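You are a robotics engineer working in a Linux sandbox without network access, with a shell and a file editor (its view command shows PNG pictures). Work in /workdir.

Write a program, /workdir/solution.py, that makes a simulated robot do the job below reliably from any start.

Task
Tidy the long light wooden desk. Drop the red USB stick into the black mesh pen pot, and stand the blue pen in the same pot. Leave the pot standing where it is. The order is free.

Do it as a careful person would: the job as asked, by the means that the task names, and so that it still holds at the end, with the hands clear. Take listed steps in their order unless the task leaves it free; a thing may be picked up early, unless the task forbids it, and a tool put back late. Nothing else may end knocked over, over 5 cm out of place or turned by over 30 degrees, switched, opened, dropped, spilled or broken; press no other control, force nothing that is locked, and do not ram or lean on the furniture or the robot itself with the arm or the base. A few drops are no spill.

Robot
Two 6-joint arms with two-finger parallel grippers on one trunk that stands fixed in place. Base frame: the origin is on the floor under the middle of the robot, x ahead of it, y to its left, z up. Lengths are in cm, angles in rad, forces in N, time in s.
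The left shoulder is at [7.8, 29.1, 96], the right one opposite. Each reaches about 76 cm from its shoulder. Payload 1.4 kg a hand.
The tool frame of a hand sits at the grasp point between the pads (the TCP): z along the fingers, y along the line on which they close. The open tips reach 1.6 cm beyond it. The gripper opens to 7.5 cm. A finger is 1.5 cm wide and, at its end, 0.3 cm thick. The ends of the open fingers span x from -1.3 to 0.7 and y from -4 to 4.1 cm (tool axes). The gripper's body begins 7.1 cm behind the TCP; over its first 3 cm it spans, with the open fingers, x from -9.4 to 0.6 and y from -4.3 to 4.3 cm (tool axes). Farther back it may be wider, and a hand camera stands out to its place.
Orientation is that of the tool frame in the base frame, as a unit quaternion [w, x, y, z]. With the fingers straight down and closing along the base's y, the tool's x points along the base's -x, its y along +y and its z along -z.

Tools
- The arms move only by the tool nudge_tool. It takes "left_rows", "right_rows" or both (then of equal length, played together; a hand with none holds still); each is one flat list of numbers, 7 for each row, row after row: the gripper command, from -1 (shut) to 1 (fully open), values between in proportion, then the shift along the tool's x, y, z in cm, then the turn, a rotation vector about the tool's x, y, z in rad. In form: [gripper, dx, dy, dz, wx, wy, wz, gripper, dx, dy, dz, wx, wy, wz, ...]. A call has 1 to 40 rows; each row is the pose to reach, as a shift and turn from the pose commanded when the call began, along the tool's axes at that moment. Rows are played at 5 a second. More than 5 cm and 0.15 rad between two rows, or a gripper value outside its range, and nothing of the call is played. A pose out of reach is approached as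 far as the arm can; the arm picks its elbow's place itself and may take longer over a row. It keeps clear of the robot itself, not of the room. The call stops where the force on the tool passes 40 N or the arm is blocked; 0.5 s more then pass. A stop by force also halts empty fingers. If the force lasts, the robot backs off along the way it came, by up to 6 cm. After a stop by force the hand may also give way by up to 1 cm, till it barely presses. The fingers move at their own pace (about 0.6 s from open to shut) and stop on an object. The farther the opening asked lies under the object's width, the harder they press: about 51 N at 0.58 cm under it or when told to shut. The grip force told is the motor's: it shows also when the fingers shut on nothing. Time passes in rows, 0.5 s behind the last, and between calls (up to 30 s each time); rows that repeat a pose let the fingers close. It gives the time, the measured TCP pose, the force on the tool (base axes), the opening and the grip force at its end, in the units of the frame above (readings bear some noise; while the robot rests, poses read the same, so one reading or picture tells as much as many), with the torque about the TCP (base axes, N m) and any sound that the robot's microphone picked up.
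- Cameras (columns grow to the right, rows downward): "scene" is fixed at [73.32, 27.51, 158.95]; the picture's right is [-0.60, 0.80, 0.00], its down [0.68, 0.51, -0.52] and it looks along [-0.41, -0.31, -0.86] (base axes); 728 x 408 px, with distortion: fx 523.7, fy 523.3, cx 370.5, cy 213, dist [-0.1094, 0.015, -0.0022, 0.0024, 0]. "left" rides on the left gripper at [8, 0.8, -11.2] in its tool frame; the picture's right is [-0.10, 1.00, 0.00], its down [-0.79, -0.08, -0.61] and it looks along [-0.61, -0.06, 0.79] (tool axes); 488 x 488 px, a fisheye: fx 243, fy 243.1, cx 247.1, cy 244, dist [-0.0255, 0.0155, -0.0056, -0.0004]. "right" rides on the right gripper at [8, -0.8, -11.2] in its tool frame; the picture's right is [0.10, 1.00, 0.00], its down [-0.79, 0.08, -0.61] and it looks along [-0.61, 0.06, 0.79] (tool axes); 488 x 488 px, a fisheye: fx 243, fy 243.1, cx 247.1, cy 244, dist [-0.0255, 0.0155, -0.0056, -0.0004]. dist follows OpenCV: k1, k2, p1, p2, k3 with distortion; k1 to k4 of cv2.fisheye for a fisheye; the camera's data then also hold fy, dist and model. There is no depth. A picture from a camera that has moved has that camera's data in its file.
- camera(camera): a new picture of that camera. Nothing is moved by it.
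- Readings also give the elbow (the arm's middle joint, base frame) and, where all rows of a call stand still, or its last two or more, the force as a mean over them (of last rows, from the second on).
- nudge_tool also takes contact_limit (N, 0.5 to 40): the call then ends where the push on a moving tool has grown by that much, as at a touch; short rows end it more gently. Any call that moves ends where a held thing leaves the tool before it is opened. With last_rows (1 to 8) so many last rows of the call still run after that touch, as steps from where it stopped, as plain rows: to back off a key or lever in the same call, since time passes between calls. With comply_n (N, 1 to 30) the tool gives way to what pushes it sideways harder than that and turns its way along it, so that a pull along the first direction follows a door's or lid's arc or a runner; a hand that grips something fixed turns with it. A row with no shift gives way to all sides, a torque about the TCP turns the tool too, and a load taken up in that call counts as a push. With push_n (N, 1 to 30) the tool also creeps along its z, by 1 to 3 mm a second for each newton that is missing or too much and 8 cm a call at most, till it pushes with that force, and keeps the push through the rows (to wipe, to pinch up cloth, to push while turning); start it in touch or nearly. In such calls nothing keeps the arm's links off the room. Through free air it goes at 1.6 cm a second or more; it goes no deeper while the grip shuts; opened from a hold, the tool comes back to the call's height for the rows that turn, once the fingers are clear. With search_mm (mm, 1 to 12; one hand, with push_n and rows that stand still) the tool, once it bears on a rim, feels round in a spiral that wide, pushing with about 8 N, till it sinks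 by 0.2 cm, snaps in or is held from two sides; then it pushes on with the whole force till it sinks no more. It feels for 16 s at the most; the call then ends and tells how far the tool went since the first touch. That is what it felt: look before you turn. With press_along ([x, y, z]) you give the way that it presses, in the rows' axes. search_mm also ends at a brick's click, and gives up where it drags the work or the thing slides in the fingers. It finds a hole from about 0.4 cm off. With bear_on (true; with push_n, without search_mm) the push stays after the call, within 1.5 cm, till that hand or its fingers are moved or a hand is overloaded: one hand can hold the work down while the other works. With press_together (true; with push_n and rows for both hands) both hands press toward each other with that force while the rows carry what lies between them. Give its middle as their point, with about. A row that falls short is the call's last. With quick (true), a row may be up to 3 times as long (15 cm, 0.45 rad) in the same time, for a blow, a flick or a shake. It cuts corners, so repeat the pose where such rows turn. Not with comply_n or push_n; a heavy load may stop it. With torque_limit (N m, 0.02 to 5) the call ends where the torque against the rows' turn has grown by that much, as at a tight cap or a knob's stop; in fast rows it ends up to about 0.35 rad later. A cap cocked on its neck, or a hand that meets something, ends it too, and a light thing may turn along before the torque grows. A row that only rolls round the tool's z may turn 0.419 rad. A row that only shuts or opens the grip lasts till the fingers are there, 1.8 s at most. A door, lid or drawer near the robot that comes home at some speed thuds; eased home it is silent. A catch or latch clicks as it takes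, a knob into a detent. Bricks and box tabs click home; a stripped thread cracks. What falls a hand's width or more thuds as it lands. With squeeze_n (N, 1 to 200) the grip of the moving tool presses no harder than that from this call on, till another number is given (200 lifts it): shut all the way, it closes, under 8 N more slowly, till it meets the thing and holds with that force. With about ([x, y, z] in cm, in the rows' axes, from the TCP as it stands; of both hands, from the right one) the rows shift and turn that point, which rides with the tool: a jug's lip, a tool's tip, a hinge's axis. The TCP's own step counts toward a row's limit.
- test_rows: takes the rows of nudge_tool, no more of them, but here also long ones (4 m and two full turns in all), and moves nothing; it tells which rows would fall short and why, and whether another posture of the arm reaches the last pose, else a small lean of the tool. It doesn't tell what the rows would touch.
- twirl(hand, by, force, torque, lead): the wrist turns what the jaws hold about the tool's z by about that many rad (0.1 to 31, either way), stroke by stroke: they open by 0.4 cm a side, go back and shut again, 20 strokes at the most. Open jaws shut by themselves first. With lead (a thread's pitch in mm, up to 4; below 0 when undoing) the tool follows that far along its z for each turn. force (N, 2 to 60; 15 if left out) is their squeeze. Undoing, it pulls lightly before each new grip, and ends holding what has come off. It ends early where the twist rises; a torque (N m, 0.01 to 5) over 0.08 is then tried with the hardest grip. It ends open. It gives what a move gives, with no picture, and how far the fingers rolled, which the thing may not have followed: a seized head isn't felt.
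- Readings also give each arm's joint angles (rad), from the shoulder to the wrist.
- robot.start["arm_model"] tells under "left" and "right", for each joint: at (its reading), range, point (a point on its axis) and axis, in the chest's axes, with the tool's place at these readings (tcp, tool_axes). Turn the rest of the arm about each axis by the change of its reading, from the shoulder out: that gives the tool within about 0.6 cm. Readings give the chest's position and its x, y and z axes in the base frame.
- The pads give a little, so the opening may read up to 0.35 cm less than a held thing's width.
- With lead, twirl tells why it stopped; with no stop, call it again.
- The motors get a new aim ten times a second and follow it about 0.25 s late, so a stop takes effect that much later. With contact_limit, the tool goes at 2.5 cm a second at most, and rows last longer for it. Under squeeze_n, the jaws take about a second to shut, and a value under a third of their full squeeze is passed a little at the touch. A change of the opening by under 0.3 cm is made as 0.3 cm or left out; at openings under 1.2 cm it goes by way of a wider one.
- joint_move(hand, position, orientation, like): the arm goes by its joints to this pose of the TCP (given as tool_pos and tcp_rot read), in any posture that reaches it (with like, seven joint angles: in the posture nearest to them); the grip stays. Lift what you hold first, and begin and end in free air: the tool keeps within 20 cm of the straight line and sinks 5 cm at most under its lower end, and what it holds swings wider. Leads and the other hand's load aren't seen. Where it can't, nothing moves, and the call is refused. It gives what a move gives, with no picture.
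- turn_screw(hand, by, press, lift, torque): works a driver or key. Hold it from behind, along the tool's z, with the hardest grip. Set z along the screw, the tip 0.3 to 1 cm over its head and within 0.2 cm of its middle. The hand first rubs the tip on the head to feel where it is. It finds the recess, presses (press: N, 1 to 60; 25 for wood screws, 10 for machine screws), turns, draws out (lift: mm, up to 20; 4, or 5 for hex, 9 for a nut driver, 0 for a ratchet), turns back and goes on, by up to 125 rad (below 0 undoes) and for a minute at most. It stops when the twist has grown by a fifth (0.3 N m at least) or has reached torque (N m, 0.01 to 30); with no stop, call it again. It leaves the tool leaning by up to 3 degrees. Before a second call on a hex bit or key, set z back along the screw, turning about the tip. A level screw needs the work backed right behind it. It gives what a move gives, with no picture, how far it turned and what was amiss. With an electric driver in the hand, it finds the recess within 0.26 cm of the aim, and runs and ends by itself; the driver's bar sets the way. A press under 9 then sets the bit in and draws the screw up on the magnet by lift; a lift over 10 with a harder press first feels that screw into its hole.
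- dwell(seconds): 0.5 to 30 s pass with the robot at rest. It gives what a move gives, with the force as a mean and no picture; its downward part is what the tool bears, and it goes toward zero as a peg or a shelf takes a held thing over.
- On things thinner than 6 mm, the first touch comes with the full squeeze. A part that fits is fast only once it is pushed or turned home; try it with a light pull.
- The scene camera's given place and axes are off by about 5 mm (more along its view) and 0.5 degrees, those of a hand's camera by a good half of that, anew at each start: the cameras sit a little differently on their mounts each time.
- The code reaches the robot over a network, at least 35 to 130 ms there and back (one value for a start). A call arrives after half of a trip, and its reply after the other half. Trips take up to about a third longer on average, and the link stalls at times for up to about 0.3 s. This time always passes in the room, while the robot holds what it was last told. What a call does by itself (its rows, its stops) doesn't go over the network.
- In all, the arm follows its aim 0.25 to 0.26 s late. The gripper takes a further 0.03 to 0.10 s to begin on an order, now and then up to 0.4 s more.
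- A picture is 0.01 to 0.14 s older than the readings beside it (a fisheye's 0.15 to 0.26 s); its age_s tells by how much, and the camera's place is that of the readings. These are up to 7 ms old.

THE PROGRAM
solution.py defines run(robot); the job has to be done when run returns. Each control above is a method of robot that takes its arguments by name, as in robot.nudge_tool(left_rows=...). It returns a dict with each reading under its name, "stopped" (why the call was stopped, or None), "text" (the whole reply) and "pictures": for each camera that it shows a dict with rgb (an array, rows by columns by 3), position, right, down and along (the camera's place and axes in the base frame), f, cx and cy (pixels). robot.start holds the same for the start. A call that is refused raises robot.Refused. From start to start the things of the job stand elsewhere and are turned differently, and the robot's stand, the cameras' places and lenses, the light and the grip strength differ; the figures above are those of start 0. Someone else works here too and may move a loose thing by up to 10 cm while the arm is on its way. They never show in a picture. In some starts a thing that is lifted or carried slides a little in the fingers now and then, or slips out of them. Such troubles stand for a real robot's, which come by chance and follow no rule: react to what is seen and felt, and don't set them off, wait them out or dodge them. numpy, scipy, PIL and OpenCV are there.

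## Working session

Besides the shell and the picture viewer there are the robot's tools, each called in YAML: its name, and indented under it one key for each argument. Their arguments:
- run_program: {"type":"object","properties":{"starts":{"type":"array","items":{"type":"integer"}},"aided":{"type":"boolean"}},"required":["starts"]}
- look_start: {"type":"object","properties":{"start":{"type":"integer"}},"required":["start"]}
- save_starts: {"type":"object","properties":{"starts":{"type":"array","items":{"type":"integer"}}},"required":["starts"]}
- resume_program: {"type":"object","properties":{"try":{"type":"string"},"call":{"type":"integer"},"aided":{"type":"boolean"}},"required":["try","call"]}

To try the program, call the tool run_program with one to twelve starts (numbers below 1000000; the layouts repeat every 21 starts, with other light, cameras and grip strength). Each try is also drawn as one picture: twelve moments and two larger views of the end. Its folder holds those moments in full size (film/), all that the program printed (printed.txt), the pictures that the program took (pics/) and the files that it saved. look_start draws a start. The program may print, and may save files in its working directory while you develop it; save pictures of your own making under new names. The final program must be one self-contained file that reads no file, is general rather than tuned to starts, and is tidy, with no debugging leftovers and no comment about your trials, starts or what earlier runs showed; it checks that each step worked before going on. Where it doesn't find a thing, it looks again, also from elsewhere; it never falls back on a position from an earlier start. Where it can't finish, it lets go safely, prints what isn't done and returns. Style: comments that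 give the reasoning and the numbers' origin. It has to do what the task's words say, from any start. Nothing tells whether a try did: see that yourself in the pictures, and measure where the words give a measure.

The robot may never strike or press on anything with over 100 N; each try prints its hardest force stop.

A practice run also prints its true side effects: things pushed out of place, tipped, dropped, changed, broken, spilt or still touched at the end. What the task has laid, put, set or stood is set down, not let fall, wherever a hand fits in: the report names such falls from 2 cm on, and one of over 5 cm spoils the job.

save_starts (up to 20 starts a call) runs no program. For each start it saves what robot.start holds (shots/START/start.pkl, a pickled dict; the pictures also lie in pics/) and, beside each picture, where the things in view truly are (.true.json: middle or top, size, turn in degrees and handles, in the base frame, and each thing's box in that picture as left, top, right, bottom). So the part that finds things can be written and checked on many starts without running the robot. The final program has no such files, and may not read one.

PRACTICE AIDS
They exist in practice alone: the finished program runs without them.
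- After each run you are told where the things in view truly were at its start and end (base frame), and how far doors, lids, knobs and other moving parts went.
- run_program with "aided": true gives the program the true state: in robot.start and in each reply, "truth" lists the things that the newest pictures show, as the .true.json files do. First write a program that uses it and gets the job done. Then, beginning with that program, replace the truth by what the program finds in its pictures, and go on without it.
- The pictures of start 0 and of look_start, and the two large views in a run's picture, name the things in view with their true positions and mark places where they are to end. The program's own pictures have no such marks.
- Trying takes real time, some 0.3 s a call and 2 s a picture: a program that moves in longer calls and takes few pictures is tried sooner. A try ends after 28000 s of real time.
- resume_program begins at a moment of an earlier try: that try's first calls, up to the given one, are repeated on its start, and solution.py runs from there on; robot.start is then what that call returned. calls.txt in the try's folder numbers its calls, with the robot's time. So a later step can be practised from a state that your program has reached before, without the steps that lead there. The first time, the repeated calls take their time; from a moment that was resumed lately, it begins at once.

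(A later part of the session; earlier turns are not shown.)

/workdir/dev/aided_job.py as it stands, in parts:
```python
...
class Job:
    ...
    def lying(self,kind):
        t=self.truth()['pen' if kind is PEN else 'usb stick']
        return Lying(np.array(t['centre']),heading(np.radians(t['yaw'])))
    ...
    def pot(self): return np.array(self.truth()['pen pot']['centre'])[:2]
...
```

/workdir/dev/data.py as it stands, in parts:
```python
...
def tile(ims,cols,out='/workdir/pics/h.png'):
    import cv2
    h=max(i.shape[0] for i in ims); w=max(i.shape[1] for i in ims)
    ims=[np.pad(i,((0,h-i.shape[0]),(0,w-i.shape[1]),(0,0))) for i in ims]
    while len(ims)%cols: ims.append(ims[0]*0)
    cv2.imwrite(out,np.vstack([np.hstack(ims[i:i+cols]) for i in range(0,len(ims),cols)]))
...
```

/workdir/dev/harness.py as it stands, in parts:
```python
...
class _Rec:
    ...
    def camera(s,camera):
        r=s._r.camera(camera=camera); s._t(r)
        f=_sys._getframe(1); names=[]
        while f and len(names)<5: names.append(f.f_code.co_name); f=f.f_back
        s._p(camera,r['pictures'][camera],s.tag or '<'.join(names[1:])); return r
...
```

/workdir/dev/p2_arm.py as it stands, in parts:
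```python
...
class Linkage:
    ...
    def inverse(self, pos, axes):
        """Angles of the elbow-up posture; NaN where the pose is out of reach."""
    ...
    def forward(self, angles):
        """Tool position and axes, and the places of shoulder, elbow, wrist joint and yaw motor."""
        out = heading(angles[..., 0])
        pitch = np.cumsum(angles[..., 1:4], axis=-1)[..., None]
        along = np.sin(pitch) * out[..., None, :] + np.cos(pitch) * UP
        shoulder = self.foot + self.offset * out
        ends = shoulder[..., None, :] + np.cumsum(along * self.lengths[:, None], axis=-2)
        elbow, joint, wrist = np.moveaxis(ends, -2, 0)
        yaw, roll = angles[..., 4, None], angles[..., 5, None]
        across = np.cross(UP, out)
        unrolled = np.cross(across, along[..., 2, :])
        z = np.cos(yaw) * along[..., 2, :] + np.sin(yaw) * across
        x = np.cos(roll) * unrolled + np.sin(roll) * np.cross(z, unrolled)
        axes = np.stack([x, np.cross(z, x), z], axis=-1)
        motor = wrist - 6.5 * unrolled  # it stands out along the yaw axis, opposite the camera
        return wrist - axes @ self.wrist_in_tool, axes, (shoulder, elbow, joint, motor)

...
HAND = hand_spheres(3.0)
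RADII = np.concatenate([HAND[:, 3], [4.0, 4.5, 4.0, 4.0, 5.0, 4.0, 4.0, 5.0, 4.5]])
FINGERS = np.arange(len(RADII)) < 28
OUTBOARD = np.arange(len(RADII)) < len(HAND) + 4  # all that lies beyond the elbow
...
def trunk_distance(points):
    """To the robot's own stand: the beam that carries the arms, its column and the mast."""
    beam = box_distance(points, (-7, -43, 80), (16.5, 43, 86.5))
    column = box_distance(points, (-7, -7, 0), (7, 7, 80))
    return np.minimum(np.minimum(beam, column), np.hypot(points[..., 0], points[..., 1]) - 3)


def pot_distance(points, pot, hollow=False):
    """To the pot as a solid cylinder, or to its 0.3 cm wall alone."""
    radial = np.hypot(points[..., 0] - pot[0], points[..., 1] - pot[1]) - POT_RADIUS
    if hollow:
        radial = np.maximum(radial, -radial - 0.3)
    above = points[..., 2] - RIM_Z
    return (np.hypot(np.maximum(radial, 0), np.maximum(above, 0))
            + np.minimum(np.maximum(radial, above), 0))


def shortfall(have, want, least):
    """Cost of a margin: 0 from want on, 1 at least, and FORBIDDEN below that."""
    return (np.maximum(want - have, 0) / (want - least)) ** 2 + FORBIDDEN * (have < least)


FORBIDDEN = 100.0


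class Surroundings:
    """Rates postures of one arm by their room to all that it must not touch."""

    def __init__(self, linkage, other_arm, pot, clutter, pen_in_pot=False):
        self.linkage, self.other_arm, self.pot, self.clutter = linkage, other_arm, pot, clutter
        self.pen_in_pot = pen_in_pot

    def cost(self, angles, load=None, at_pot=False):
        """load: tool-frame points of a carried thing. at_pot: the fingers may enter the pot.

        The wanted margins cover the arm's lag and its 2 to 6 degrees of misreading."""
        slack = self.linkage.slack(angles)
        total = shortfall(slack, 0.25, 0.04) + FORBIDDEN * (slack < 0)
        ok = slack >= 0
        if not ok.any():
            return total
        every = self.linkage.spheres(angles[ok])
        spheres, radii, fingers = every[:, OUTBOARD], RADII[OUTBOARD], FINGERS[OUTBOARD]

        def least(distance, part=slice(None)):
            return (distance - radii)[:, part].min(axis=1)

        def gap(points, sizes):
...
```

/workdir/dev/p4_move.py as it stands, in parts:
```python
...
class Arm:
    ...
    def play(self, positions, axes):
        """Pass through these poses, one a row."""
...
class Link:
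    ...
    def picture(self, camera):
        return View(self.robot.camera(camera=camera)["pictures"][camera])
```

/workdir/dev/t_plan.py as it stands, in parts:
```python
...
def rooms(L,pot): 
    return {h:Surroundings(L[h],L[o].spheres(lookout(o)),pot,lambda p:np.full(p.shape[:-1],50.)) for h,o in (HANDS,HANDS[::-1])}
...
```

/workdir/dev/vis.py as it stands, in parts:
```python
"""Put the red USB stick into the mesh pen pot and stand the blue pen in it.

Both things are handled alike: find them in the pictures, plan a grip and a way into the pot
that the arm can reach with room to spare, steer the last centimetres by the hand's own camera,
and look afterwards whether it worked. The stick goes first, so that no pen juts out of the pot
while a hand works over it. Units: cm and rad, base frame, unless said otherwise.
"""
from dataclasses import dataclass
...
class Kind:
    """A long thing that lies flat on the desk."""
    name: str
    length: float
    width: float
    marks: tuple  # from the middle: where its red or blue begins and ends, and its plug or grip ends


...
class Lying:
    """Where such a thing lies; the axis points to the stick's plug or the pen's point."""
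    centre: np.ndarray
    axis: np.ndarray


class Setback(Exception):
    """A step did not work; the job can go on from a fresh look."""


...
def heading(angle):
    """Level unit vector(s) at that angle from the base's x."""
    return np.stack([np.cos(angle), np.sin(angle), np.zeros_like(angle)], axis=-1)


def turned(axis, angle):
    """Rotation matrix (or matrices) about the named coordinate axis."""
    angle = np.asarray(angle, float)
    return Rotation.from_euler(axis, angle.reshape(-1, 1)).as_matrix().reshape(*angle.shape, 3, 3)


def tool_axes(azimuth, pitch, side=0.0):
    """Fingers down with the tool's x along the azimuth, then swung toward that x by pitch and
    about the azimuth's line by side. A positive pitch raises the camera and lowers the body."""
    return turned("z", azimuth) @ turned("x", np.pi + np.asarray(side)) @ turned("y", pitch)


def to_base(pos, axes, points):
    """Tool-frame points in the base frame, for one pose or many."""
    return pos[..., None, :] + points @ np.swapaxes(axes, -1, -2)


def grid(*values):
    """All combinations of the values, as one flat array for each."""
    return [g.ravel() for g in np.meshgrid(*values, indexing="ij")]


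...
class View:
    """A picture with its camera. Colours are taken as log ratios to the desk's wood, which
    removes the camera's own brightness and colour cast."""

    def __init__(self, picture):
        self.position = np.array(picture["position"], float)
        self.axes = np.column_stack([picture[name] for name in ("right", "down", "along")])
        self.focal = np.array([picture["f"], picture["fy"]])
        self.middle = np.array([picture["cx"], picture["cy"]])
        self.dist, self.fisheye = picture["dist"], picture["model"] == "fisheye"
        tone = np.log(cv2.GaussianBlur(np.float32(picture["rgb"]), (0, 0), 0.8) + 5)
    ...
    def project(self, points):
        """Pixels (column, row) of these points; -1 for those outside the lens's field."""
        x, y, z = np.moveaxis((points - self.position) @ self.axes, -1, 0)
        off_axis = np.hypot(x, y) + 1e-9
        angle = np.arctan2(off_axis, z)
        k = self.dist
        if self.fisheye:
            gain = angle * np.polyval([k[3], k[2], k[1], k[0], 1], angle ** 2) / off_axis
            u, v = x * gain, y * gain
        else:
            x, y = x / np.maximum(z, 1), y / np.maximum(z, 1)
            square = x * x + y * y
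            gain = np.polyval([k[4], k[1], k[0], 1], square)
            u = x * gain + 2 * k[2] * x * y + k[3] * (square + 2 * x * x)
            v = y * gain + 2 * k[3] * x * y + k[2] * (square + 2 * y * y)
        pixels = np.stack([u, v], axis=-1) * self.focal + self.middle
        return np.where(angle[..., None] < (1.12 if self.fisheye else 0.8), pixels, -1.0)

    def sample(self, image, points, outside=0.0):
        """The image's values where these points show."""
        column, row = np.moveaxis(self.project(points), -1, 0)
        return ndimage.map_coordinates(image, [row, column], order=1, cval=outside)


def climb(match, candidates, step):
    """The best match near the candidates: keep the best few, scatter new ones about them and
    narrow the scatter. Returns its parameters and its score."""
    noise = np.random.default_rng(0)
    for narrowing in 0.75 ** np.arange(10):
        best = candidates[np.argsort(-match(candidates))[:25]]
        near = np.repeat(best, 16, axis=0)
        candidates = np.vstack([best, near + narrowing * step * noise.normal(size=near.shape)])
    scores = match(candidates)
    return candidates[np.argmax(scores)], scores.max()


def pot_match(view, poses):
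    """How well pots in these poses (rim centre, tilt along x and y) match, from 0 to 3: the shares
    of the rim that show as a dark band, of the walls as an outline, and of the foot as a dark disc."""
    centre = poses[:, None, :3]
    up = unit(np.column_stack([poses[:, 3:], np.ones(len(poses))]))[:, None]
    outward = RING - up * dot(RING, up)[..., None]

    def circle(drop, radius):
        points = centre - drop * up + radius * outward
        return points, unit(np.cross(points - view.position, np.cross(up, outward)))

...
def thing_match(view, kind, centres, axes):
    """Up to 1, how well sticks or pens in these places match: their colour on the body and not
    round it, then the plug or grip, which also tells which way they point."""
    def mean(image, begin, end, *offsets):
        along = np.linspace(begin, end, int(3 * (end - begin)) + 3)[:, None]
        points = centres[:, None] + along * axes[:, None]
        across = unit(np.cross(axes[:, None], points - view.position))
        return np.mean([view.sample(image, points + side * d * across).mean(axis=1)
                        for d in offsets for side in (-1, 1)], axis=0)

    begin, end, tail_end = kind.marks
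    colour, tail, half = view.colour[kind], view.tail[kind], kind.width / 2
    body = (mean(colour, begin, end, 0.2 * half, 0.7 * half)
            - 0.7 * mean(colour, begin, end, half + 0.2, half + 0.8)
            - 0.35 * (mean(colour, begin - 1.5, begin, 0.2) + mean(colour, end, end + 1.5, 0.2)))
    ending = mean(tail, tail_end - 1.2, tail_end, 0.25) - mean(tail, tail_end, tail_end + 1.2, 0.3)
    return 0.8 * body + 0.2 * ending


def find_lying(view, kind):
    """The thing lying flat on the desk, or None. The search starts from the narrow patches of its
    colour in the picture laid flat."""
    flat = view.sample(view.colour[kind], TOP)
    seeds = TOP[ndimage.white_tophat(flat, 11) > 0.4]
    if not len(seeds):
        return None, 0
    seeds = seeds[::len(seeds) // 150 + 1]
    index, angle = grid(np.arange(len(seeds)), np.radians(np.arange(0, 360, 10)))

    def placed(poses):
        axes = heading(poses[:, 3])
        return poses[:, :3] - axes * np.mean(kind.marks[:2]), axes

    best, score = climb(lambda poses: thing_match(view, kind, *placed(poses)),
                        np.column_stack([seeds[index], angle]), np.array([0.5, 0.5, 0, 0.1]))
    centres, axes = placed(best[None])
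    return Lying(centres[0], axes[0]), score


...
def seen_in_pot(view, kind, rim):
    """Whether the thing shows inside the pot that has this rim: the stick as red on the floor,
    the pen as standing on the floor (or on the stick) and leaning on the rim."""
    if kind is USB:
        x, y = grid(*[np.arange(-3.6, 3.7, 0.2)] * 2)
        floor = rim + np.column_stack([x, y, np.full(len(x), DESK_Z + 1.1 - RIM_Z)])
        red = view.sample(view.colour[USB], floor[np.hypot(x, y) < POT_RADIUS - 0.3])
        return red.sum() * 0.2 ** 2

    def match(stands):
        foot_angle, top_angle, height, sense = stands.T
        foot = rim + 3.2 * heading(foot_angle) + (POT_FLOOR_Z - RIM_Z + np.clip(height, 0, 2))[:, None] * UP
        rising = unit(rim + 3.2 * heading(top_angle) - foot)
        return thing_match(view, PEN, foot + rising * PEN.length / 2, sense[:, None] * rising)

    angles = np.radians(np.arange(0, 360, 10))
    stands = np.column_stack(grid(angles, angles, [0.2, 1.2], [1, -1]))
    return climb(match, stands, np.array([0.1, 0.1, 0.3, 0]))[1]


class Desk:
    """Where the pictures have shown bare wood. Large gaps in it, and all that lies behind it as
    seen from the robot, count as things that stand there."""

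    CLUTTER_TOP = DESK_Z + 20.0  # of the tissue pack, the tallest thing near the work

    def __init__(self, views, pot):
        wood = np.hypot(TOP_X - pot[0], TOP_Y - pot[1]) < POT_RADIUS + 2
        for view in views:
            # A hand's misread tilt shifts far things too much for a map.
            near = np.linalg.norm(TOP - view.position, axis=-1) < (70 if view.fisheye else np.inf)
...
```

View /workdir/pics/h.png

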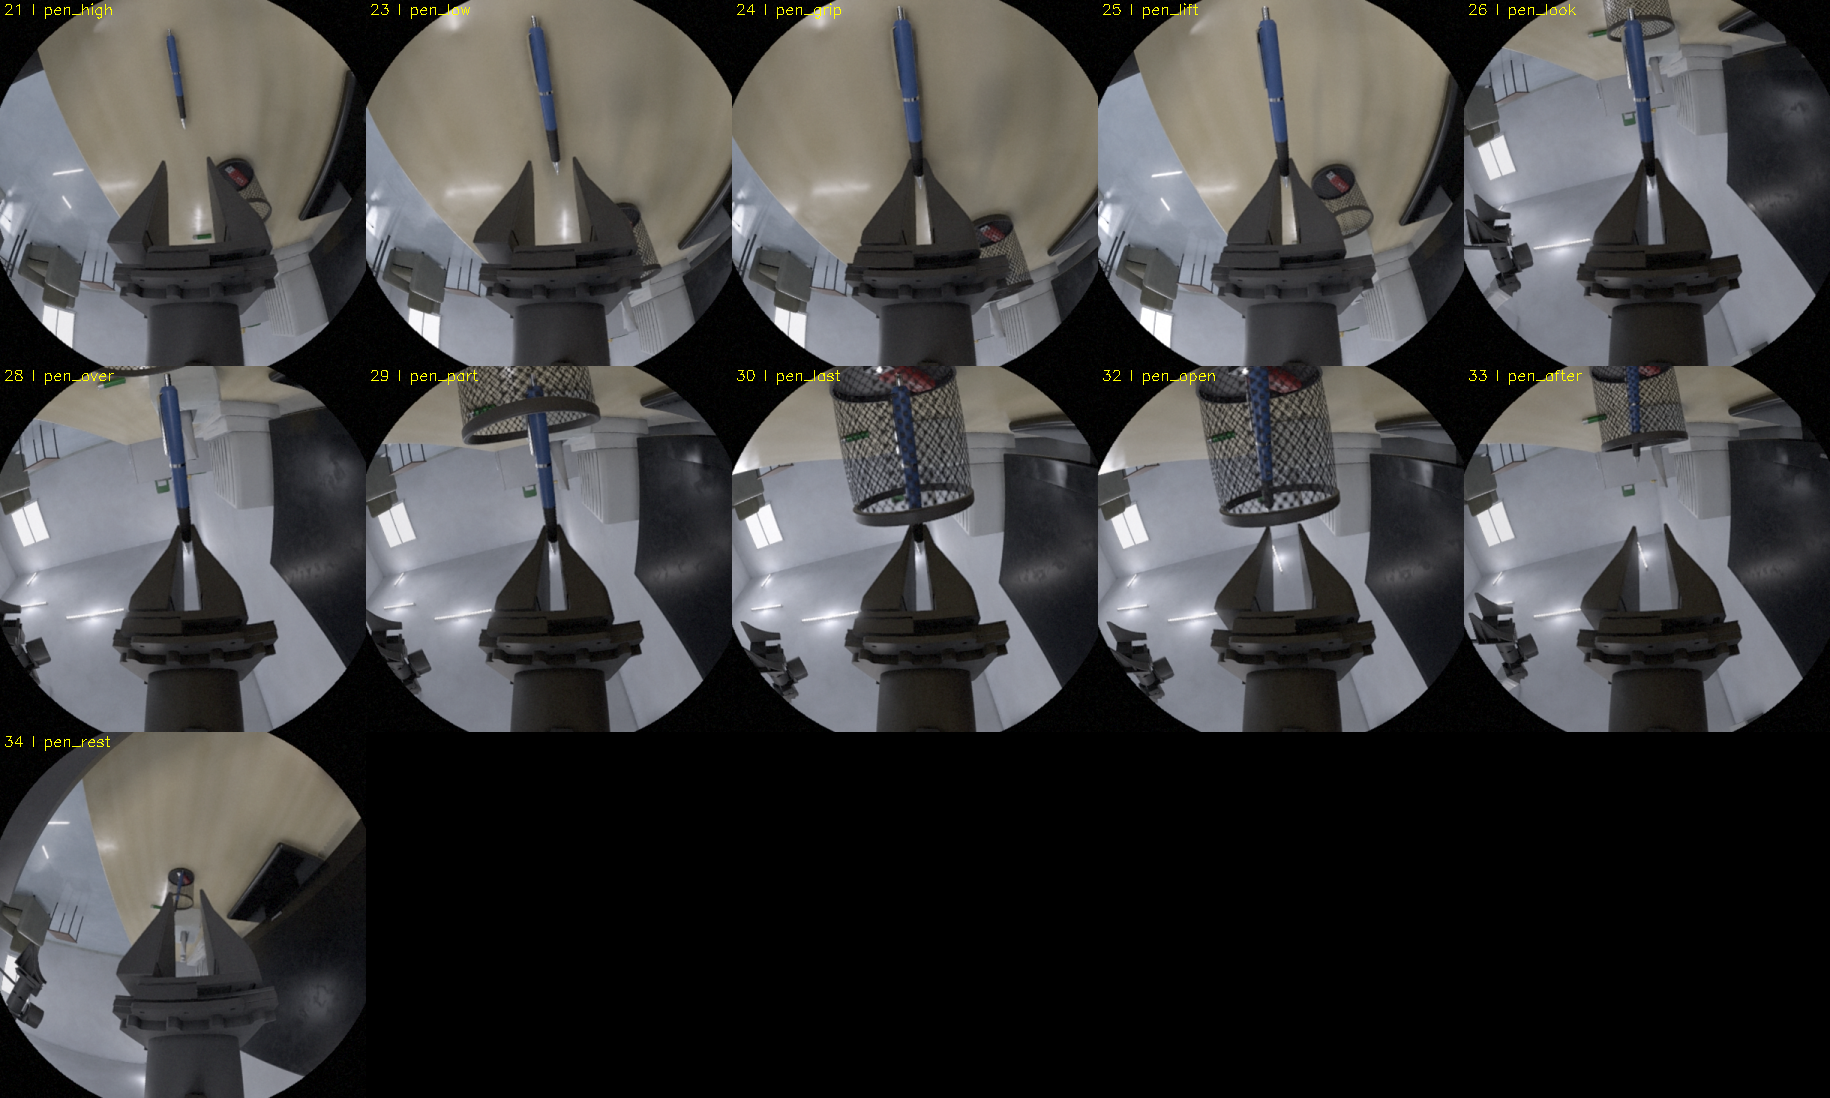

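```bash
cd /workdir/dev; mkdir -p old; cp p?_*.py old/
cat > p0_head.py <<'E'
"""Put the red USB stick into the mesh pen pot and stand the blue pen in it.

Both things are handled alike: find them in the pictures, plan a grip and a way into the pot
that the arm can reach with room to spare, steer the last centimetres by the hand's own camera,
and look afterwards whether it worked. The stick goes first, so that no pen juts out of the pot
while a hand works over it. Units: cm and rad, base frame, unless said otherwise.
"""
from dataclasses import dataclass
from itertools import chain

import cv2
import numpy as np
from scipy import ndimage
from scipy.spatial.transform import Rotation

UP = np.array([0.0, 0.0, 1.0])
HANDS = ("left", "right")
CAMERAS = ("scene", *HANDS)

# Sizes of the furniture and the things. Where they stand is found anew in the pictures.
DESK_Z = 70.0
LYING_Z = DESK_Z + 0.5  # the middle of the stick or the pen on the desk
POT_RADIUS, POT_HEIGHT, POT_DEPTH = 4.0, 9.8, 9.4
RIM_Z = DESK_Z + POT_HEIGHT


@dataclass(frozen=True)
class Kind:
    """A long thing that lies flat on the desk."""
    name: str
    length: float
    width: float
    marks: tuple  # from the middle: where its colour begins and ends, and its plug or grip ends


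USB = Kind("USB stick", 5.8, 1.8, (-2.9, 1.6, 2.9))
PEN = Kind("pen", 14.2, 1.0, (-6.2, 2.0, 5.4))


@dataclass
class Lying:
    """Where such a thing lies; the axis points to the stick's plug or the pen's point."""
    kind: Kind
    centre: np.ndarray
    axis: np.ndarray


@dataclass
class Held:
    """Such a thing in the tool frame; lead points to the end that goes into the pot first."""
    kind: Kind
    centre: np.ndarray
    lead: np.ndarray
    sense: int  # +1 if that end is the plug or the point, else -1

    @property
    def end(self):
        return self.centre + self.lead * self.kind.length / 2

    @property
    def points(self):
        return self.centre + np.outer(np.linspace(-0.5, 0.5, 7) * self.kind.length, self.lead)

    @property
    def swing(self):
        """Its angle between the pads, from the tool's x toward z."""
        return np.arctan2(self.lead[2], self.lead[0])


class Setback(Exception):
    """A step did not work; the job can go on from a fresh look."""


def unit(v):
    return v / np.maximum(np.linalg.norm(v, axis=-1, keepdims=True), 1e-9)


def dot(a, b):
    return np.sum(a * b, axis=-1)


def apart(a, b):
    """Level distance."""
    return np.linalg.norm((a - b)[..., :2], axis=-1)


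def heading(angle):
    """Level unit vector(s) at that angle from the base's x."""
    return np.stack([np.cos(angle), np.sin(angle), np.zeros_like(angle)], axis=-1)


def turned(axis, angle):
    """Rotation matrix (or matrices) about the named coordinate axis."""
    angle = np.asarray(angle, float)
    return Rotation.from_euler(axis, angle.reshape(-1, 1)).as_matrix().reshape(*angle.shape, 3, 3)


def tool_axes(azimuth, pitch, side=0.0):
    """Fingers down with the tool's x along the azimuth, then swung toward that x by pitch and
    about the azimuth's line by side. A positive pitch raises the camera and lowers the body."""
    return turned("z", azimuth) @ turned("x", np.pi + np.asarray(side)) @ turned("y", pitch)


def to_base(pos, axes, points):
    """Tool-frame points in the base frame, for one pose or many."""
    return pos[..., None, :] + points @ np.swapaxes(axes, -1, -2)


def grid(*values):
    """All combinations of the values, as one flat array for each."""
    return [g.ravel() for g in np.meshgrid(*values, indexing="ij")]


def all_round(step):
    """Angles round the circle, step degrees apart."""
    return np.radians(np.arange(0, 360, step))
E
cat > p1_vision.py <<'E'


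# ------------------------------------------------------------------ seeing

CELL = 0.3  # of the desk's map, which covers all that the arms reach
TOP_X, TOP_Y = np.meshgrid(np.arange(0, 100, CELL), np.arange(-70, 70, CELL), indexing="ij")
TOP = np.stack([TOP_X, TOP_Y, np.full_like(TOP_X, LYING_Z)], axis=-1)
RING = heading(all_round(9))


def ramp(value, low, high):
    return np.clip((value - low) / (high - low), 0, 1)


class View:
    """A picture with its camera. Colours are taken as log ratios to the desk's wood, which
    removes the camera's own brightness and colour cast."""

    def __init__(self, picture):
        self.position = np.array(picture["position"], float)
        self.axes = np.column_stack([picture[name] for name in ("right", "down", "along")])
        self.focal = np.array([picture["f"], picture["fy"]])
        self.middle = np.array([picture["cx"], picture["cy"]])
        self.dist, self.fisheye = picture["dist"], picture["model"] == "fisheye"
        tone = np.log(cv2.GaussianBlur(np.float32(picture["rgb"]), (0, 0), 0.8) + 5)
        r, g, b = np.moveaxis(tone, -1, 0)
        yellowish = (abs(r - b - 0.3) < 0.2) & (abs(r - g - 0.06) < 0.12) & (g > np.log(50))
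        wood = np.median(tone[yellowish], axis=0) if yellowish.any() else np.log([105, 100, 80])
        r, g, b = np.moveaxis(tone - wood, -1, 0)
        self.light = (r + g + b) / 3
        self.wood = np.float32((abs(r - b) < 0.16) & (abs(r - g) < 0.1) & (self.light > -0.7))
        # Red is about 0.9 redder than wood, blue 1.0 bluer. Both are dark in the other channels,
        # which tells them from the pink box and the bluish floor.
        self.colour = {USB: ramp(r - g, 0.25, 0.65) * ramp(-g, 0.1, 0.4),
                       PEN: ramp(b - r, 0.35, 0.8) * ramp(-r, 0.15, 0.5)}
        # The pen's grip is black; the plug mirrors the room and is only known to differ from wood.
        nearby = cv2.GaussianBlur(self.light * self.wood, (0, 0), 12) / (
            cv2.GaussianBlur(self.wood, (0, 0), 12) + 1e-3)
        odd = np.maximum(ramp(abs(self.light - nearby), 0.15, 0.5), ramp(abs(b - r), 0.1, 0.3))
        self.tail = {USB: odd * (1 - self.colour[USB]),
                     PEN: ramp(-self.light, 0.3, 0.7) * (1 - self.colour[PEN])}

    def project(self, points):
        """Pixels (column, row) of these points; -1 for those outside the lens's field."""
        x, y, z = np.moveaxis((points - self.position) @ self.axes, -1, 0)
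        off_axis = np.hypot(x, y) + 1e-9
        angle = np.arctan2(off_axis, z)
        k = self.dist
        if self.fisheye:
            gain = angle * np.polyval([k[3], k[2], k[1], k[0], 1], angle ** 2) / off_axis
            u, v = x * gain, y * gain
        else:
            x, y = x / np.maximum(z, 1), y / np.maximum(z, 1)
            square = x * x + y * y
            gain = np.polyval([k[4], k[1], k[0], 1], square)
            u = x * gain + 2 * k[2] * x * y + k[3] * (square + 2 * x * x)
            v = y * gain + 2 * k[3] * x * y + k[2] * (square + 2 * y * y)
        pixels = np.stack([u, v], axis=-1) * self.focal + self.middle
        return np.where(angle[..., None] < (1.12 if self.fisheye else 0.8), pixels, -1.0)

    def sample(self, image, points, outside=0.0):
        """The image's values where these points show."""
        column, row = np.moveaxis(self.project(points), -1, 0)
        return ndimage.map_coordinates(image, [row, column], order=1, cval=outside)


def climb(match, candidates, step):
    """The best match near the candidates: keep the best few, scatter new ones about them and
    narrow the scatter. Returns its parameters and its score."""
    noise = np.random.default_rng(0)
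    for narrowing in 0.75 ** np.arange(10):
        best = candidates[np.argsort(-match(candidates))[:25]]
        near = np.repeat(best, 16, axis=0)
        candidates = np.vstack([best, near + narrowing * step * noise.normal(size=near.shape)])
    scores = match(candidates)
    return candidates[np.argmax(scores)], scores.max()


def pot_match(view, poses):
    """How well pots in these poses (rim centre, tilt along x and y) match, from 0 to 3: the shares
    of the rim that show as a dark band, of the walls as an outline, and of the foot as a dark disc."""
    centre = poses[:, None, :3]
    up = unit(np.column_stack([poses[:, 3:], np.ones(len(poses))]))[:, None]
    outward = RING - up * dot(RING, up)[..., None]

    def circle(drop, radius):
        points = centre - drop * up + radius * outward
        return points, unit(np.cross(points - view.position, np.cross(up, outward)))

    def light(points, across, *offsets):
        return [view.sample(view.light, points + d * across, np.nan) for d in offsets]

    def share(contrast, full):
        return np.nan_to_num(np.tanh(np.maximum(contrast, 0) / full)).mean(axis=1)

    inner, band, outer = light(*circle(0.35, POT_RADIUS - 0.1), -0.65, 0, 0.65)  # it is 0.7 cm high
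    rim = share(np.minimum(inner, outer) - band, 0.4)

    sight = centre - view.position
    sight -= up * dot(sight, up)[..., None]
    sine = np.minimum(POT_RADIUS / np.linalg.norm(sight, axis=-1, keepdims=True), 1)
    sides = np.repeat([-1, 1], 12)[:, None] * np.cross(up, unit(sight))
    grazed = np.sqrt(1 - sine ** 2) * sides - sine * unit(sight)
    drops = np.tile(np.linspace(0.3, 8.5, 12), 2)[:, None]
    inner, outer = light(centre - drops * up + (POT_RADIUS - 0.1) * grazed, grazed, -0.2, 0.3)
    walls = share(outer - inner, 0.4)

    edge, across = circle(POT_HEIGHT - 0.25, POT_RADIUS)
    inner, outer = light(edge, across, -0.4, 0.4)
    foot = share((outer - inner) * ramp(-inner, 0.4, 0.7), 0.45)
    on_desk = ramp(view.sample(view.wood, edge + 1.5 * across).mean(axis=1), 0, 0.15)
    return rim + walls + foot * on_desk


POT_SEEN = 1.5  # half of the full match; other dark things imitate one of its three parts at most


def find_pot(view):
    """The rim's centre, searched for all over the desk, or None."""
    x, y = grid(np.arange(10, 85.0), np.arange(-55, 55.0))
    poses = np.column_stack([x, y, np.tile([RIM_Z, 0, 0], (len(x), 1))])
    best, score = climb(lambda p: pot_match(view, p), poses, np.array([0.5, 0.5, 0, 0, 0]))
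    return best[:3] if score > POT_SEEN else None


def fit_pot(view, guess, spread=5.0, least=POT_SEEN):
    """The rim's centre as a hand's camera shows it near the guess, or None. The hand's readings
    are off by some degrees, so height and tilt are fitted too, held lightly to the guess. The
    usual spread also finds a pot that has been moved by 10 cm."""
    scale = np.array([spread, spread, min(spread, 1.5), 0.06, 0.06])
    start = np.array([*guess, 0, 0])

    def match(poses):
        return pot_match(view, poses) - 0.01 * np.sum(((poses - start) / scale) ** 2, axis=1)

    poses = start + scale * np.random.default_rng(0).normal(size=(12000, 5))
    best, score = climb(match, poses, np.array([0.5, 0.5, 0.5, 0.04, 0.04]))
    return best[:3] if score > least else None


def thing_match(view, kind, centres, axes):
    """Up to 1, how well sticks or pens in these places match: their colour on the body and not
    round it, then the plug or grip, which also tells which way they point."""
    def mean(image, begin, end, *offsets):
        along = np.linspace(begin, end, int(3 * (end - begin)) + 3)[:, None]
        points = centres[:, None] + along * axes[:, None]
        across = unit(np.cross(axes[:, None], points - view.position))
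        return np.mean([view.sample(image, points + side * d * across).mean(axis=1)
                        for d in offsets for side in (-1, 1)], axis=0)

    begin, end, tail_end = kind.marks
    colour, tail, half = view.colour[kind], view.tail[kind], kind.width / 2
    body = (mean(colour, begin, end, 0.2 * half, 0.7 * half)
            - 0.7 * mean(colour, begin, end, half + 0.2, half + 0.8)
            - 0.35 * (mean(colour, begin - 1.5, begin, 0.2) + mean(colour, end, end + 1.5, 0.2)))
    ending = mean(tail, tail_end - 1.2, tail_end, 0.25) - mean(tail, tail_end, tail_end + 1.2, 0.3)
    return 0.8 * body + 0.2 * ending


# The least match that counts. Blur or the pot's mesh thin the colour of a thing to about half.
THING_CLEAR, THING_FAINT = 0.45, 0.3


def find_lying(view, kind):
    """The thing lying flat on the desk, or None. The search starts from the narrow patches of its
    colour in the picture laid flat."""
    flat = view.sample(view.colour[kind], TOP)
    seeds = TOP[ndimage.white_tophat(flat, 11) > 0.4]
    if not len(seeds):
        return None
    seeds = seeds[::len(seeds) // 150 + 1]
    index, angle = grid(np.arange(len(seeds)), all_round(10))

    def placed(poses):
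        axes = heading(poses[..., 3])
        return poses[..., :3] - axes * np.mean(kind.marks[:2]), axes

    best, score = climb(lambda poses: thing_match(view, kind, *placed(poses)),
                        np.column_stack([seeds[index], angle]), np.array([0.5, 0.5, 0, 0.1]))
    close = np.linalg.norm(best[:3] - view.position) < 45
    return Lying(kind, *placed(best)) if score > (THING_CLEAR if close else THING_FAINT) else None


def pen_in_hand(view, pose, held):
    """The held pen as the hand's camera shows it now, or None. It may have slid along itself or
    swung about the pads; sideways only the camera's mounting leaves it some play."""
    pos, axes = pose
    reach = dot(held.centre, held.lead)
    pads = held.centre - held.lead * reach
    usual, most = np.array([[0.7, 0.06, 0.3, 0.04], [2.5, 0.8, 0.5, 0.1]])

    def placed(changes):
        slide, swing, side, skew = changes.T
        lead = turned("z", skew) @ turned("y", swing) @ held.lead
        return pads + (reach + slide)[:, None] * lead + np.outer(side, [0, 1, 0]), lead

    def match(changes):
        centre, lead = placed(changes)
        return (thing_match(view, PEN, pos + centre @ axes.T, held.sense * lead @ axes.T)
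                - 0.01 * np.log1p((changes / usual) ** 2).sum(axis=1))

    best, score = climb(match, most * np.random.default_rng(0).uniform(-1, 1, (6000, 4)), 0.15 * most)
    centre, lead = placed(best[None])
    return Held(PEN, centre[0], lead[0], held.sense) if score > THING_CLEAR else None


def seen_in_pot(view, kind, rim):
    """Whether the thing shows inside the pot that has this rim: the stick as red on the floor,
    the pen as standing on the floor (or on the stick) and leaning on the rim."""
    floor = rim - POT_DEPTH * UP
    if kind is USB:
        x, y = grid(*[np.arange(-3.6, 3.7, 0.2)] * 2)
        spots = floor + np.column_stack([x, y, np.full(len(x), 0.7)])
        red = view.sample(view.colour[USB], spots[np.hypot(x, y) < POT_RADIUS - 0.3])
        return red.sum() * 0.2 ** 2 > 1.0  # cm2; seen on edge through the mesh it shows twice that

    def match(stands):
        foot_angle, top_angle, height, sense = stands.T
        foot = floor + 3.2 * heading(foot_angle) + np.outer(np.clip(height, 0, 2), UP)
        rising = unit(rim + 3.2 * heading(top_angle) - foot)
        return thing_match(view, PEN, foot + rising * PEN.length / 2, sense[:, None] * rising)

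    stands = np.column_stack(grid(all_round(10), all_round(10), [0.2, 1.2], [1, -1]))
    return climb(match, stands, np.array([0.1, 0.1, 0.3, 0]))[1] > THING_FAINT


class Desk:
    """Where the pictures have shown bare wood. Large gaps in it, and all that lies behind it as
    seen from the robot, count as clutter that stands there."""

    CLUTTER_TOP = DESK_Z + 20.0  # of the tissue pack, the tallest thing near the work

    def __init__(self, views, pot):
        wood, specks = apart(TOP, pot) < POT_RADIUS + 2, np.zeros(TOP_X.shape, bool)
        for view in views:
            # A hand's misread tilt shifts far things too much for a map.
            near = np.linalg.norm(TOP - view.position, axis=-1) < (70 if view.fisheye else np.inf)
            shown = near & (view.sample(view.wood, TOP) > 0.5)
            wood |= shown
            # Small things vanish when the views are joined, so they are noted for each.
            specks |= ndimage.binary_opening(ndimage.binary_closing(shown, iterations=6) & ~shown)
        labels = ndimage.label(ndimage.binary_opening(wood, iterations=3))[0]
        wood = labels == np.argmax(np.bincount(labels.ravel(), weights=labels.ravel() > 0))
        gaps = np.maximum.accumulate(wood, axis=0) & ~wood
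        large = ndimage.distance_transform_edt(gaps) * CELL > 2.5
        self.to_clutter = ndimage.distance_transform_edt(~large) * CELL - 2.5
        self.to_gap = ndimage.distance_transform_edt(wood & ~specks) * CELL

    @staticmethod
    def read(field, points):
        cells = np.moveaxis(points[..., :2] - TOP[0, 0, :2], -1, 0) / CELL
        return ndimage.map_coordinates(field, cells, order=0, mode="nearest")

    def clutter_distance(self, points):
        level = np.maximum(self.read(self.to_clutter, points), 0)
        return np.hypot(level, np.maximum(points[..., 2] - self.CLUTTER_TOP, 0))

    def bare_radius(self, points):
        """How far round these points there is nothing but wood."""
        return self.read(self.to_gap, points)
E
python - <<'E'
s=open('old/p2_arm.py').read()
i=s.index('def pot_distance')
s=s[:i]+'''def pot_distance(points, pot, hollow=False):
    """To the pot as a solid cylinder, or to its 0.3 cm wall alone."""
    radial = apart(points, pot) - POT_RADIUS
    if hollow:
        radial = np.maximum(radial, -radial - 0.3)
    above = points[..., 2] - RIM_Z
    return (np.hypot(np.maximum(radial, 0), np.maximum(above, 0))
            + np.minimum(np.maximum(radial, above), 0))


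FORBIDDEN = 100.0


def shortfall(have, want, least):
    """Cost of a margin: 0 from want on, 1 at least, and FORBIDDEN below that."""
    return (np.maximum(want - have, 0) / (want - least)) ** 2 + FORBIDDEN * (have < least)


@dataclass
class Surroundings:
    """Rates postures of one arm by their room to all that it must not touch."""
    linkage: Linkage
    other_arm: np.ndarray  # its spheres
    pot: np.ndarray  # None, like the desk, until it has been found
    desk: Desk
    bad_postures: list  # in which something went wrong; others are preferred from then on

    def cost(self, angles, load=None, at_pot=False):
        """load: tool-frame points of a carried thing. at_pot: the fingers may enter the pot.

        The wanted margins cover the arm's lag and its 2 to 6 degrees of misreading."""
        slack = self.linkage.slack(angles)
        total = shortfall(slack, 0.25, 0.04) + FORBIDDEN * (slack < 0)
        ok = slack >= 0
        if not ok.any():
            return total
        every = self.linkage.spheres(angles[ok])
        spheres, radii, fingers = every[:, OUTBOARD], RADII[OUTBOARD], FINGERS[OUTBOARD]

        def least(distance, part=slice(None)):
            return (distance - radii)[:, part].min(axis=1)

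        def gap(points, sizes):
            return (np.linalg.norm(spheres[:, :, None] - points, axis=-1) - sizes).min(axis=2)

        cost = shortfall(least(spheres[..., 2] - DESK_Z, ~fingers), 3.5, 1.3)
        cost += shortfall(least(trunk_distance(spheres)), 3.5, 0.8)
        cost += shortfall(least(gap(self.other_arm[~FINGERS], RADII[~FINGERS]), ~fingers), 8.0, 3.0)
        own = gap(every[:, None, -4:], RADII[-4:])  # the upper arm and shoulder
        cost += shortfall(least(own, slice(len(HAND))), 3.0, 0.5)
        if self.desk is not None:
            to_pot = pot_distance(spheres, self.pot, hollow=at_pot)
            cost += shortfall(least(to_pot, ~fingers), 3.0, 0.9)
            cost += shortfall(least(to_pot, fingers), *((1.2, 0.4) if at_pot else (2.5, 0.6)))
            # The clutter's outline is rough, so it warns early but never forbids.
            cost += (np.maximum(8.0 - least(self.desk.clutter_distance(spheres)), 0) / 8.0) ** 2
        if load is not None:
            carried = to_base(*self.linkage.forward(angles[ok])[:2], load)
            cost += shortfall(trunk_distance(carried).min(axis=1), 4.0, 1.5)
            cost += shortfall(pot_distance(carried, self.pot).min(axis=1), 2.5, 1.0)
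        for bad in self.bad_postures:
            cost += np.exp(-np.sum((angles[ok] - bad) ** 2, axis=1) / 0.4 ** 2)
        total[ok] += cost
        return total

    def worst(self, positions, axes, **options):
        """For each candidate the highest cost among its positions, all with the same axes."""
        return np.max([self.cost(self.linkage.inverse(p, axes), **options) for p in positions], axis=0)
'''
open('p2_arm.py','w').write(s)
E
cat > p3_plan.py <<'E'


# ------------------------------------------------------------------ planning

HIGH, LOW = 12.0, 2.5  # heights over the grip from which the hand looks; HIGH clears the pot's rim
PITCHES = np.radians(np.arange(-45, 21, 5))  # beyond 20 degrees the gripper's body meets the desk
TIP_CORNERS = np.array([[x, y, 1.6] for x in (-0.9, 0.7) for y in (-0.9, 0.9)])


def grip_pose(lying, sense, pitch, side):
    """The pose in which the fingertips rest on the desk, either side of the place to hold.

    The stick is held by its red body. The pen is held near one end, so that the other can reach
    the pot's floor with the fingers still over the rim: just behind the 1.7 cm metal point or
    the 0.9 cm button. Its long part lies on the camera's side, where the fingers are flat."""
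    sense = np.asarray(sense)
    lead = sense[..., None] * lying.axis
    back = PEN.length / 2 - np.where(sense > 0, 2.2, 2.5) if lying.kind is PEN else 0.5 * sense
    axes = tool_axes(np.arctan2(lead[..., 1], lead[..., 0]), pitch, side)
    # The pads are 0.5 cm over the desk about 1 cm beyond the TCP.
    pos = lying.centre - lead * back[..., None] - axes @ np.array([-0.1, 0.0, 1.0])
    pos[..., 2] = DESK_Z - to_base(np.zeros(3), axes, TIP_CORNERS)[..., 2].min(axis=-1)
    return pos, axes


def descent_cost(room, pos, axes):
    return room.worst([pos + height * UP for height in (0, LOW, HIGH / 2, HIGH)], axes)


@dataclass
class Grip:
    """A way to take a lying thing, told so that it can follow a better sighting of it."""
    hand: str
    lead: np.ndarray  # roughly the way along the thing that the tool's x points
    pitch: float
    side: float
    cost: float

    def sense(self, lying):
        return 1 if dot(self.lead, lying.axis) > 0 else -1

    def pose(self, lying):
        return grip_pose(lying, self.sense(lying), self.pitch, self.side)

    def held(self, lying):
        (pos, axes), sense = self.pose(lying), self.sense(lying)
        return Held(lying.kind, (lying.centre - pos) @ axes, sense * lying.axis @ axes, sense)


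def way_in(held, rim, axes):
    """TCP positions with these axes: over the pot, part way in, and where to let go."""
    lead = axes @ held.lead
    if held.kind is PEN:
        def end_at(depth):
            """The pen's end that deep, with the part that is in the pot centred in it."""
            return rim + 0.5 * depth * (lead / -lead[..., 2:] - UP) - axes @ held.end

        return rim + 3.0 * UP - axes @ held.end, end_at(4.0), end_at(POT_DEPTH - 0.4)
    # The stick is let go in the mouth, where it cannot miss and the fingers are still clear.
    level = rim - axes @ held.centre
    hang = np.abs(lead[..., 2:]) * USB.length / 2
    return [level + height * UP for height in (hang + 4, hang + 2, np.maximum(hang - 1, 0.3))]


def pot_look(held, rim, axes):
    """The pose before the way in from which the hand's camera sees the whole pot. It sees what
    lies ahead of the fingers, and only up to 20 degrees under them: the flatter they point, the
    farther back the hand stands, and they point 65 degrees from the vertical at most."""
    toward_hand = unit(np.cross(axes[..., 1], UP)) * -1
    tilt = np.arccos(np.clip(-axes[..., 2, 2], -1, 1))
    axes = axes @ turned("y", np.maximum(tilt - np.radians(65), 0))
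    over = way_in(held, rim, axes)[0]
    if held.kind is USB:
        return over + 3.0 * (UP - toward_hand), axes
    return over + toward_hand * (17.0 * np.abs(axes[..., 2, :1]) - 2.0), axes


def plan_drop(room, held):
    """The best tool axes with which to bring the held thing into the pot, and their cost."""
    if held.kind is PEN:
        # Leaning, the pen is let go near the way it will rest and the hand need not lie so flat;
        # 15 degrees still leave 2 cm to the wall at floor and rim.
        azimuth, lean = grid(all_round(15), np.radians([5, 10, 15, 20]))
        pitch = held.swing + lean - np.pi / 2
        liking = ((lean - np.radians(15)) / np.radians(20)) ** 2
    else:
        # The steeper the stick hangs, the more room it has in the mouth.
        azimuth, pitch = grid(all_round(15), np.radians(np.arange(-60, 1, 10)))
        liking = 0.5 * np.cos(held.swing - pitch) ** 2 + 0.5 * (pitch + np.radians(35)) ** 2
    axes = tool_axes(azimuth, pitch)
    look, look_axes = pot_look(held, room.pot, axes)
    over, part, last = way_in(held, room.pot, axes)
    cost = liking + room.worst([part, last], axes, at_pot=True) + np.maximum(
        room.worst([look], look_axes, load=held.points), room.worst([over], axes, load=held.points))
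    # An unbent wrist is read most truly.
    cost += 0.15 * np.nan_to_num(room.linkage.inverse(last, axes)[:, 4:] ** 2).sum(axis=1)
    best = np.argmin(cost)
    return axes[best], cost[best]


def plan_grip(rooms, lying):
    """The cheapest grip of either hand, or None. One from which the thing has no way into the
    pot still serves to lay it down in a handier place, and is rated as such a detour."""
    sense, pitch, side = grid([1, -1], PITCHES, np.radians(np.arange(-24, 25, 6)))
    pos, axes = grip_pose(lying, sense, pitch, side)
    # Upright fingers get the most pad on a thing 1 cm high. For the pen a little pitch is worth
    # that price: the hand lies that much less flat at the pot.
    liked = np.radians(10 if lying.kind is PEN else 0)
    liking = ((pitch - liked) / np.radians(30)) ** 2 + (side / np.radians(15)) ** 2
    grips = []
    for hand, room in rooms.items():
        cost = liking + descent_cost(room, pos, axes)
        for each in PITCHES:  # the way in depends on the pitch alone
            i = np.argmin(np.where(pitch == each, cost, np.inf))
            if cost[i] < FORBIDDEN:
                grip = Grip(hand, sense[i] * lying.axis, each, side[i], cost[i])
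                grip.cost += min(plan_drop(room, grip.held(lying))[1], 6.0)
                grips.append(grip)
    return min(grips, key=lambda grip: grip.cost, default=None)


def plan_lay_down(rooms, hand, held):
    """The pose in which this hand lays its load on bare wood, handy for the hand that has the
    best way into the pot, and how it will lie; None if there is no such place."""
    x, y, angle = grid(np.arange(20, 61.0, 4), np.arange(-32, 33.0, 4), all_round(30))
    places = Lying(held.kind, np.column_stack([x, y, np.full(len(x), LYING_Z)]), heading(angle))
    senses, room = np.full(len(x), held.sense), rooms[hand]
    pos, axes = grip_pose(places, senses, np.clip(held.swing, PITCHES[0], PITCHES[-1]), 0.0)
    covered = to_base(pos, axes, held.points)
    cost = (descent_cost(room, pos, axes)
            + shortfall(room.desk.bare_radius(covered).min(axis=1), 8.0, 2.5)
            + shortfall(pot_distance(covered, room.pot).min(axis=1), 10.0, 3.0))
    anywhere = Lying(held.kind, places.centre[0], places.axis[0])
    upright = Grip(hand, anywhere.axis, 0.0, 0.0, 0.0).held(anywhere)
    taker = min(rooms.values(), key=lambda each: plan_drop(each, upright)[1])
    retake = [descent_cost(taker, *grip_pose(places, way * senses, 0.0, 0.0)) for way in (1, -1)]
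    cost += np.minimum(np.min(retake, axis=0), 10.0)
    best = np.argmin(cost)
    return (pos[best], axes[best], places.centre[best]) if cost[best] < FORBIDDEN else None


def plan_look(room, spot):
    """Arm angles for a close look at the spot, and their cost. It is put 22 cm ahead of the
    fingers: they do not hide it there, and they stay above a pen that stands in the pot."""
    azimuth, pitch = grid(all_round(30), np.radians([-30, -15, 0, 15]))
    axes = tool_axes(azimuth, pitch)
    angles = room.linkage.inverse(spot - 22.0 * axes[..., 2], axes)
    cost = room.cost(angles) + 0.15 * np.nan_to_num(angles[:, 4:] ** 2).sum(axis=1)
    return angles[np.argmin(cost)], cost.min()


def resting(hand):
    """Arm angles for resting: folded back in front of its shoulder, well over the desk and out of
    the other arm's way, with the camera toward the middle of the desk."""
    inward = -1 if hand == "left" else 1
    return np.array([0.05 * inward, -0.3, 1.8, 1.3, 0.2 * inward, -0.3 * inward])
E
python - <<'E'
import sys; sys.path.insert(0,'.')
exec(open('p0_head.py').read()+open('p1_vision.py').read()+open('p2_arm.py').read()+open('p3_plan.py').read())
ax=tool_axes(np.array([0.,1.]),np.array([-1.2,-1.7])); print(ax[...,0].round(2), (unit(np.cross(ax[...,1],UP))*-1).round(2))
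E
```

```text
[[ 0.36 -0.   -0.93]
 [-0.07 -0.11 -0.99]] [[ 1.   -0.   -0.  ]
 [ 0.54  0.84 -0.  ]]
```

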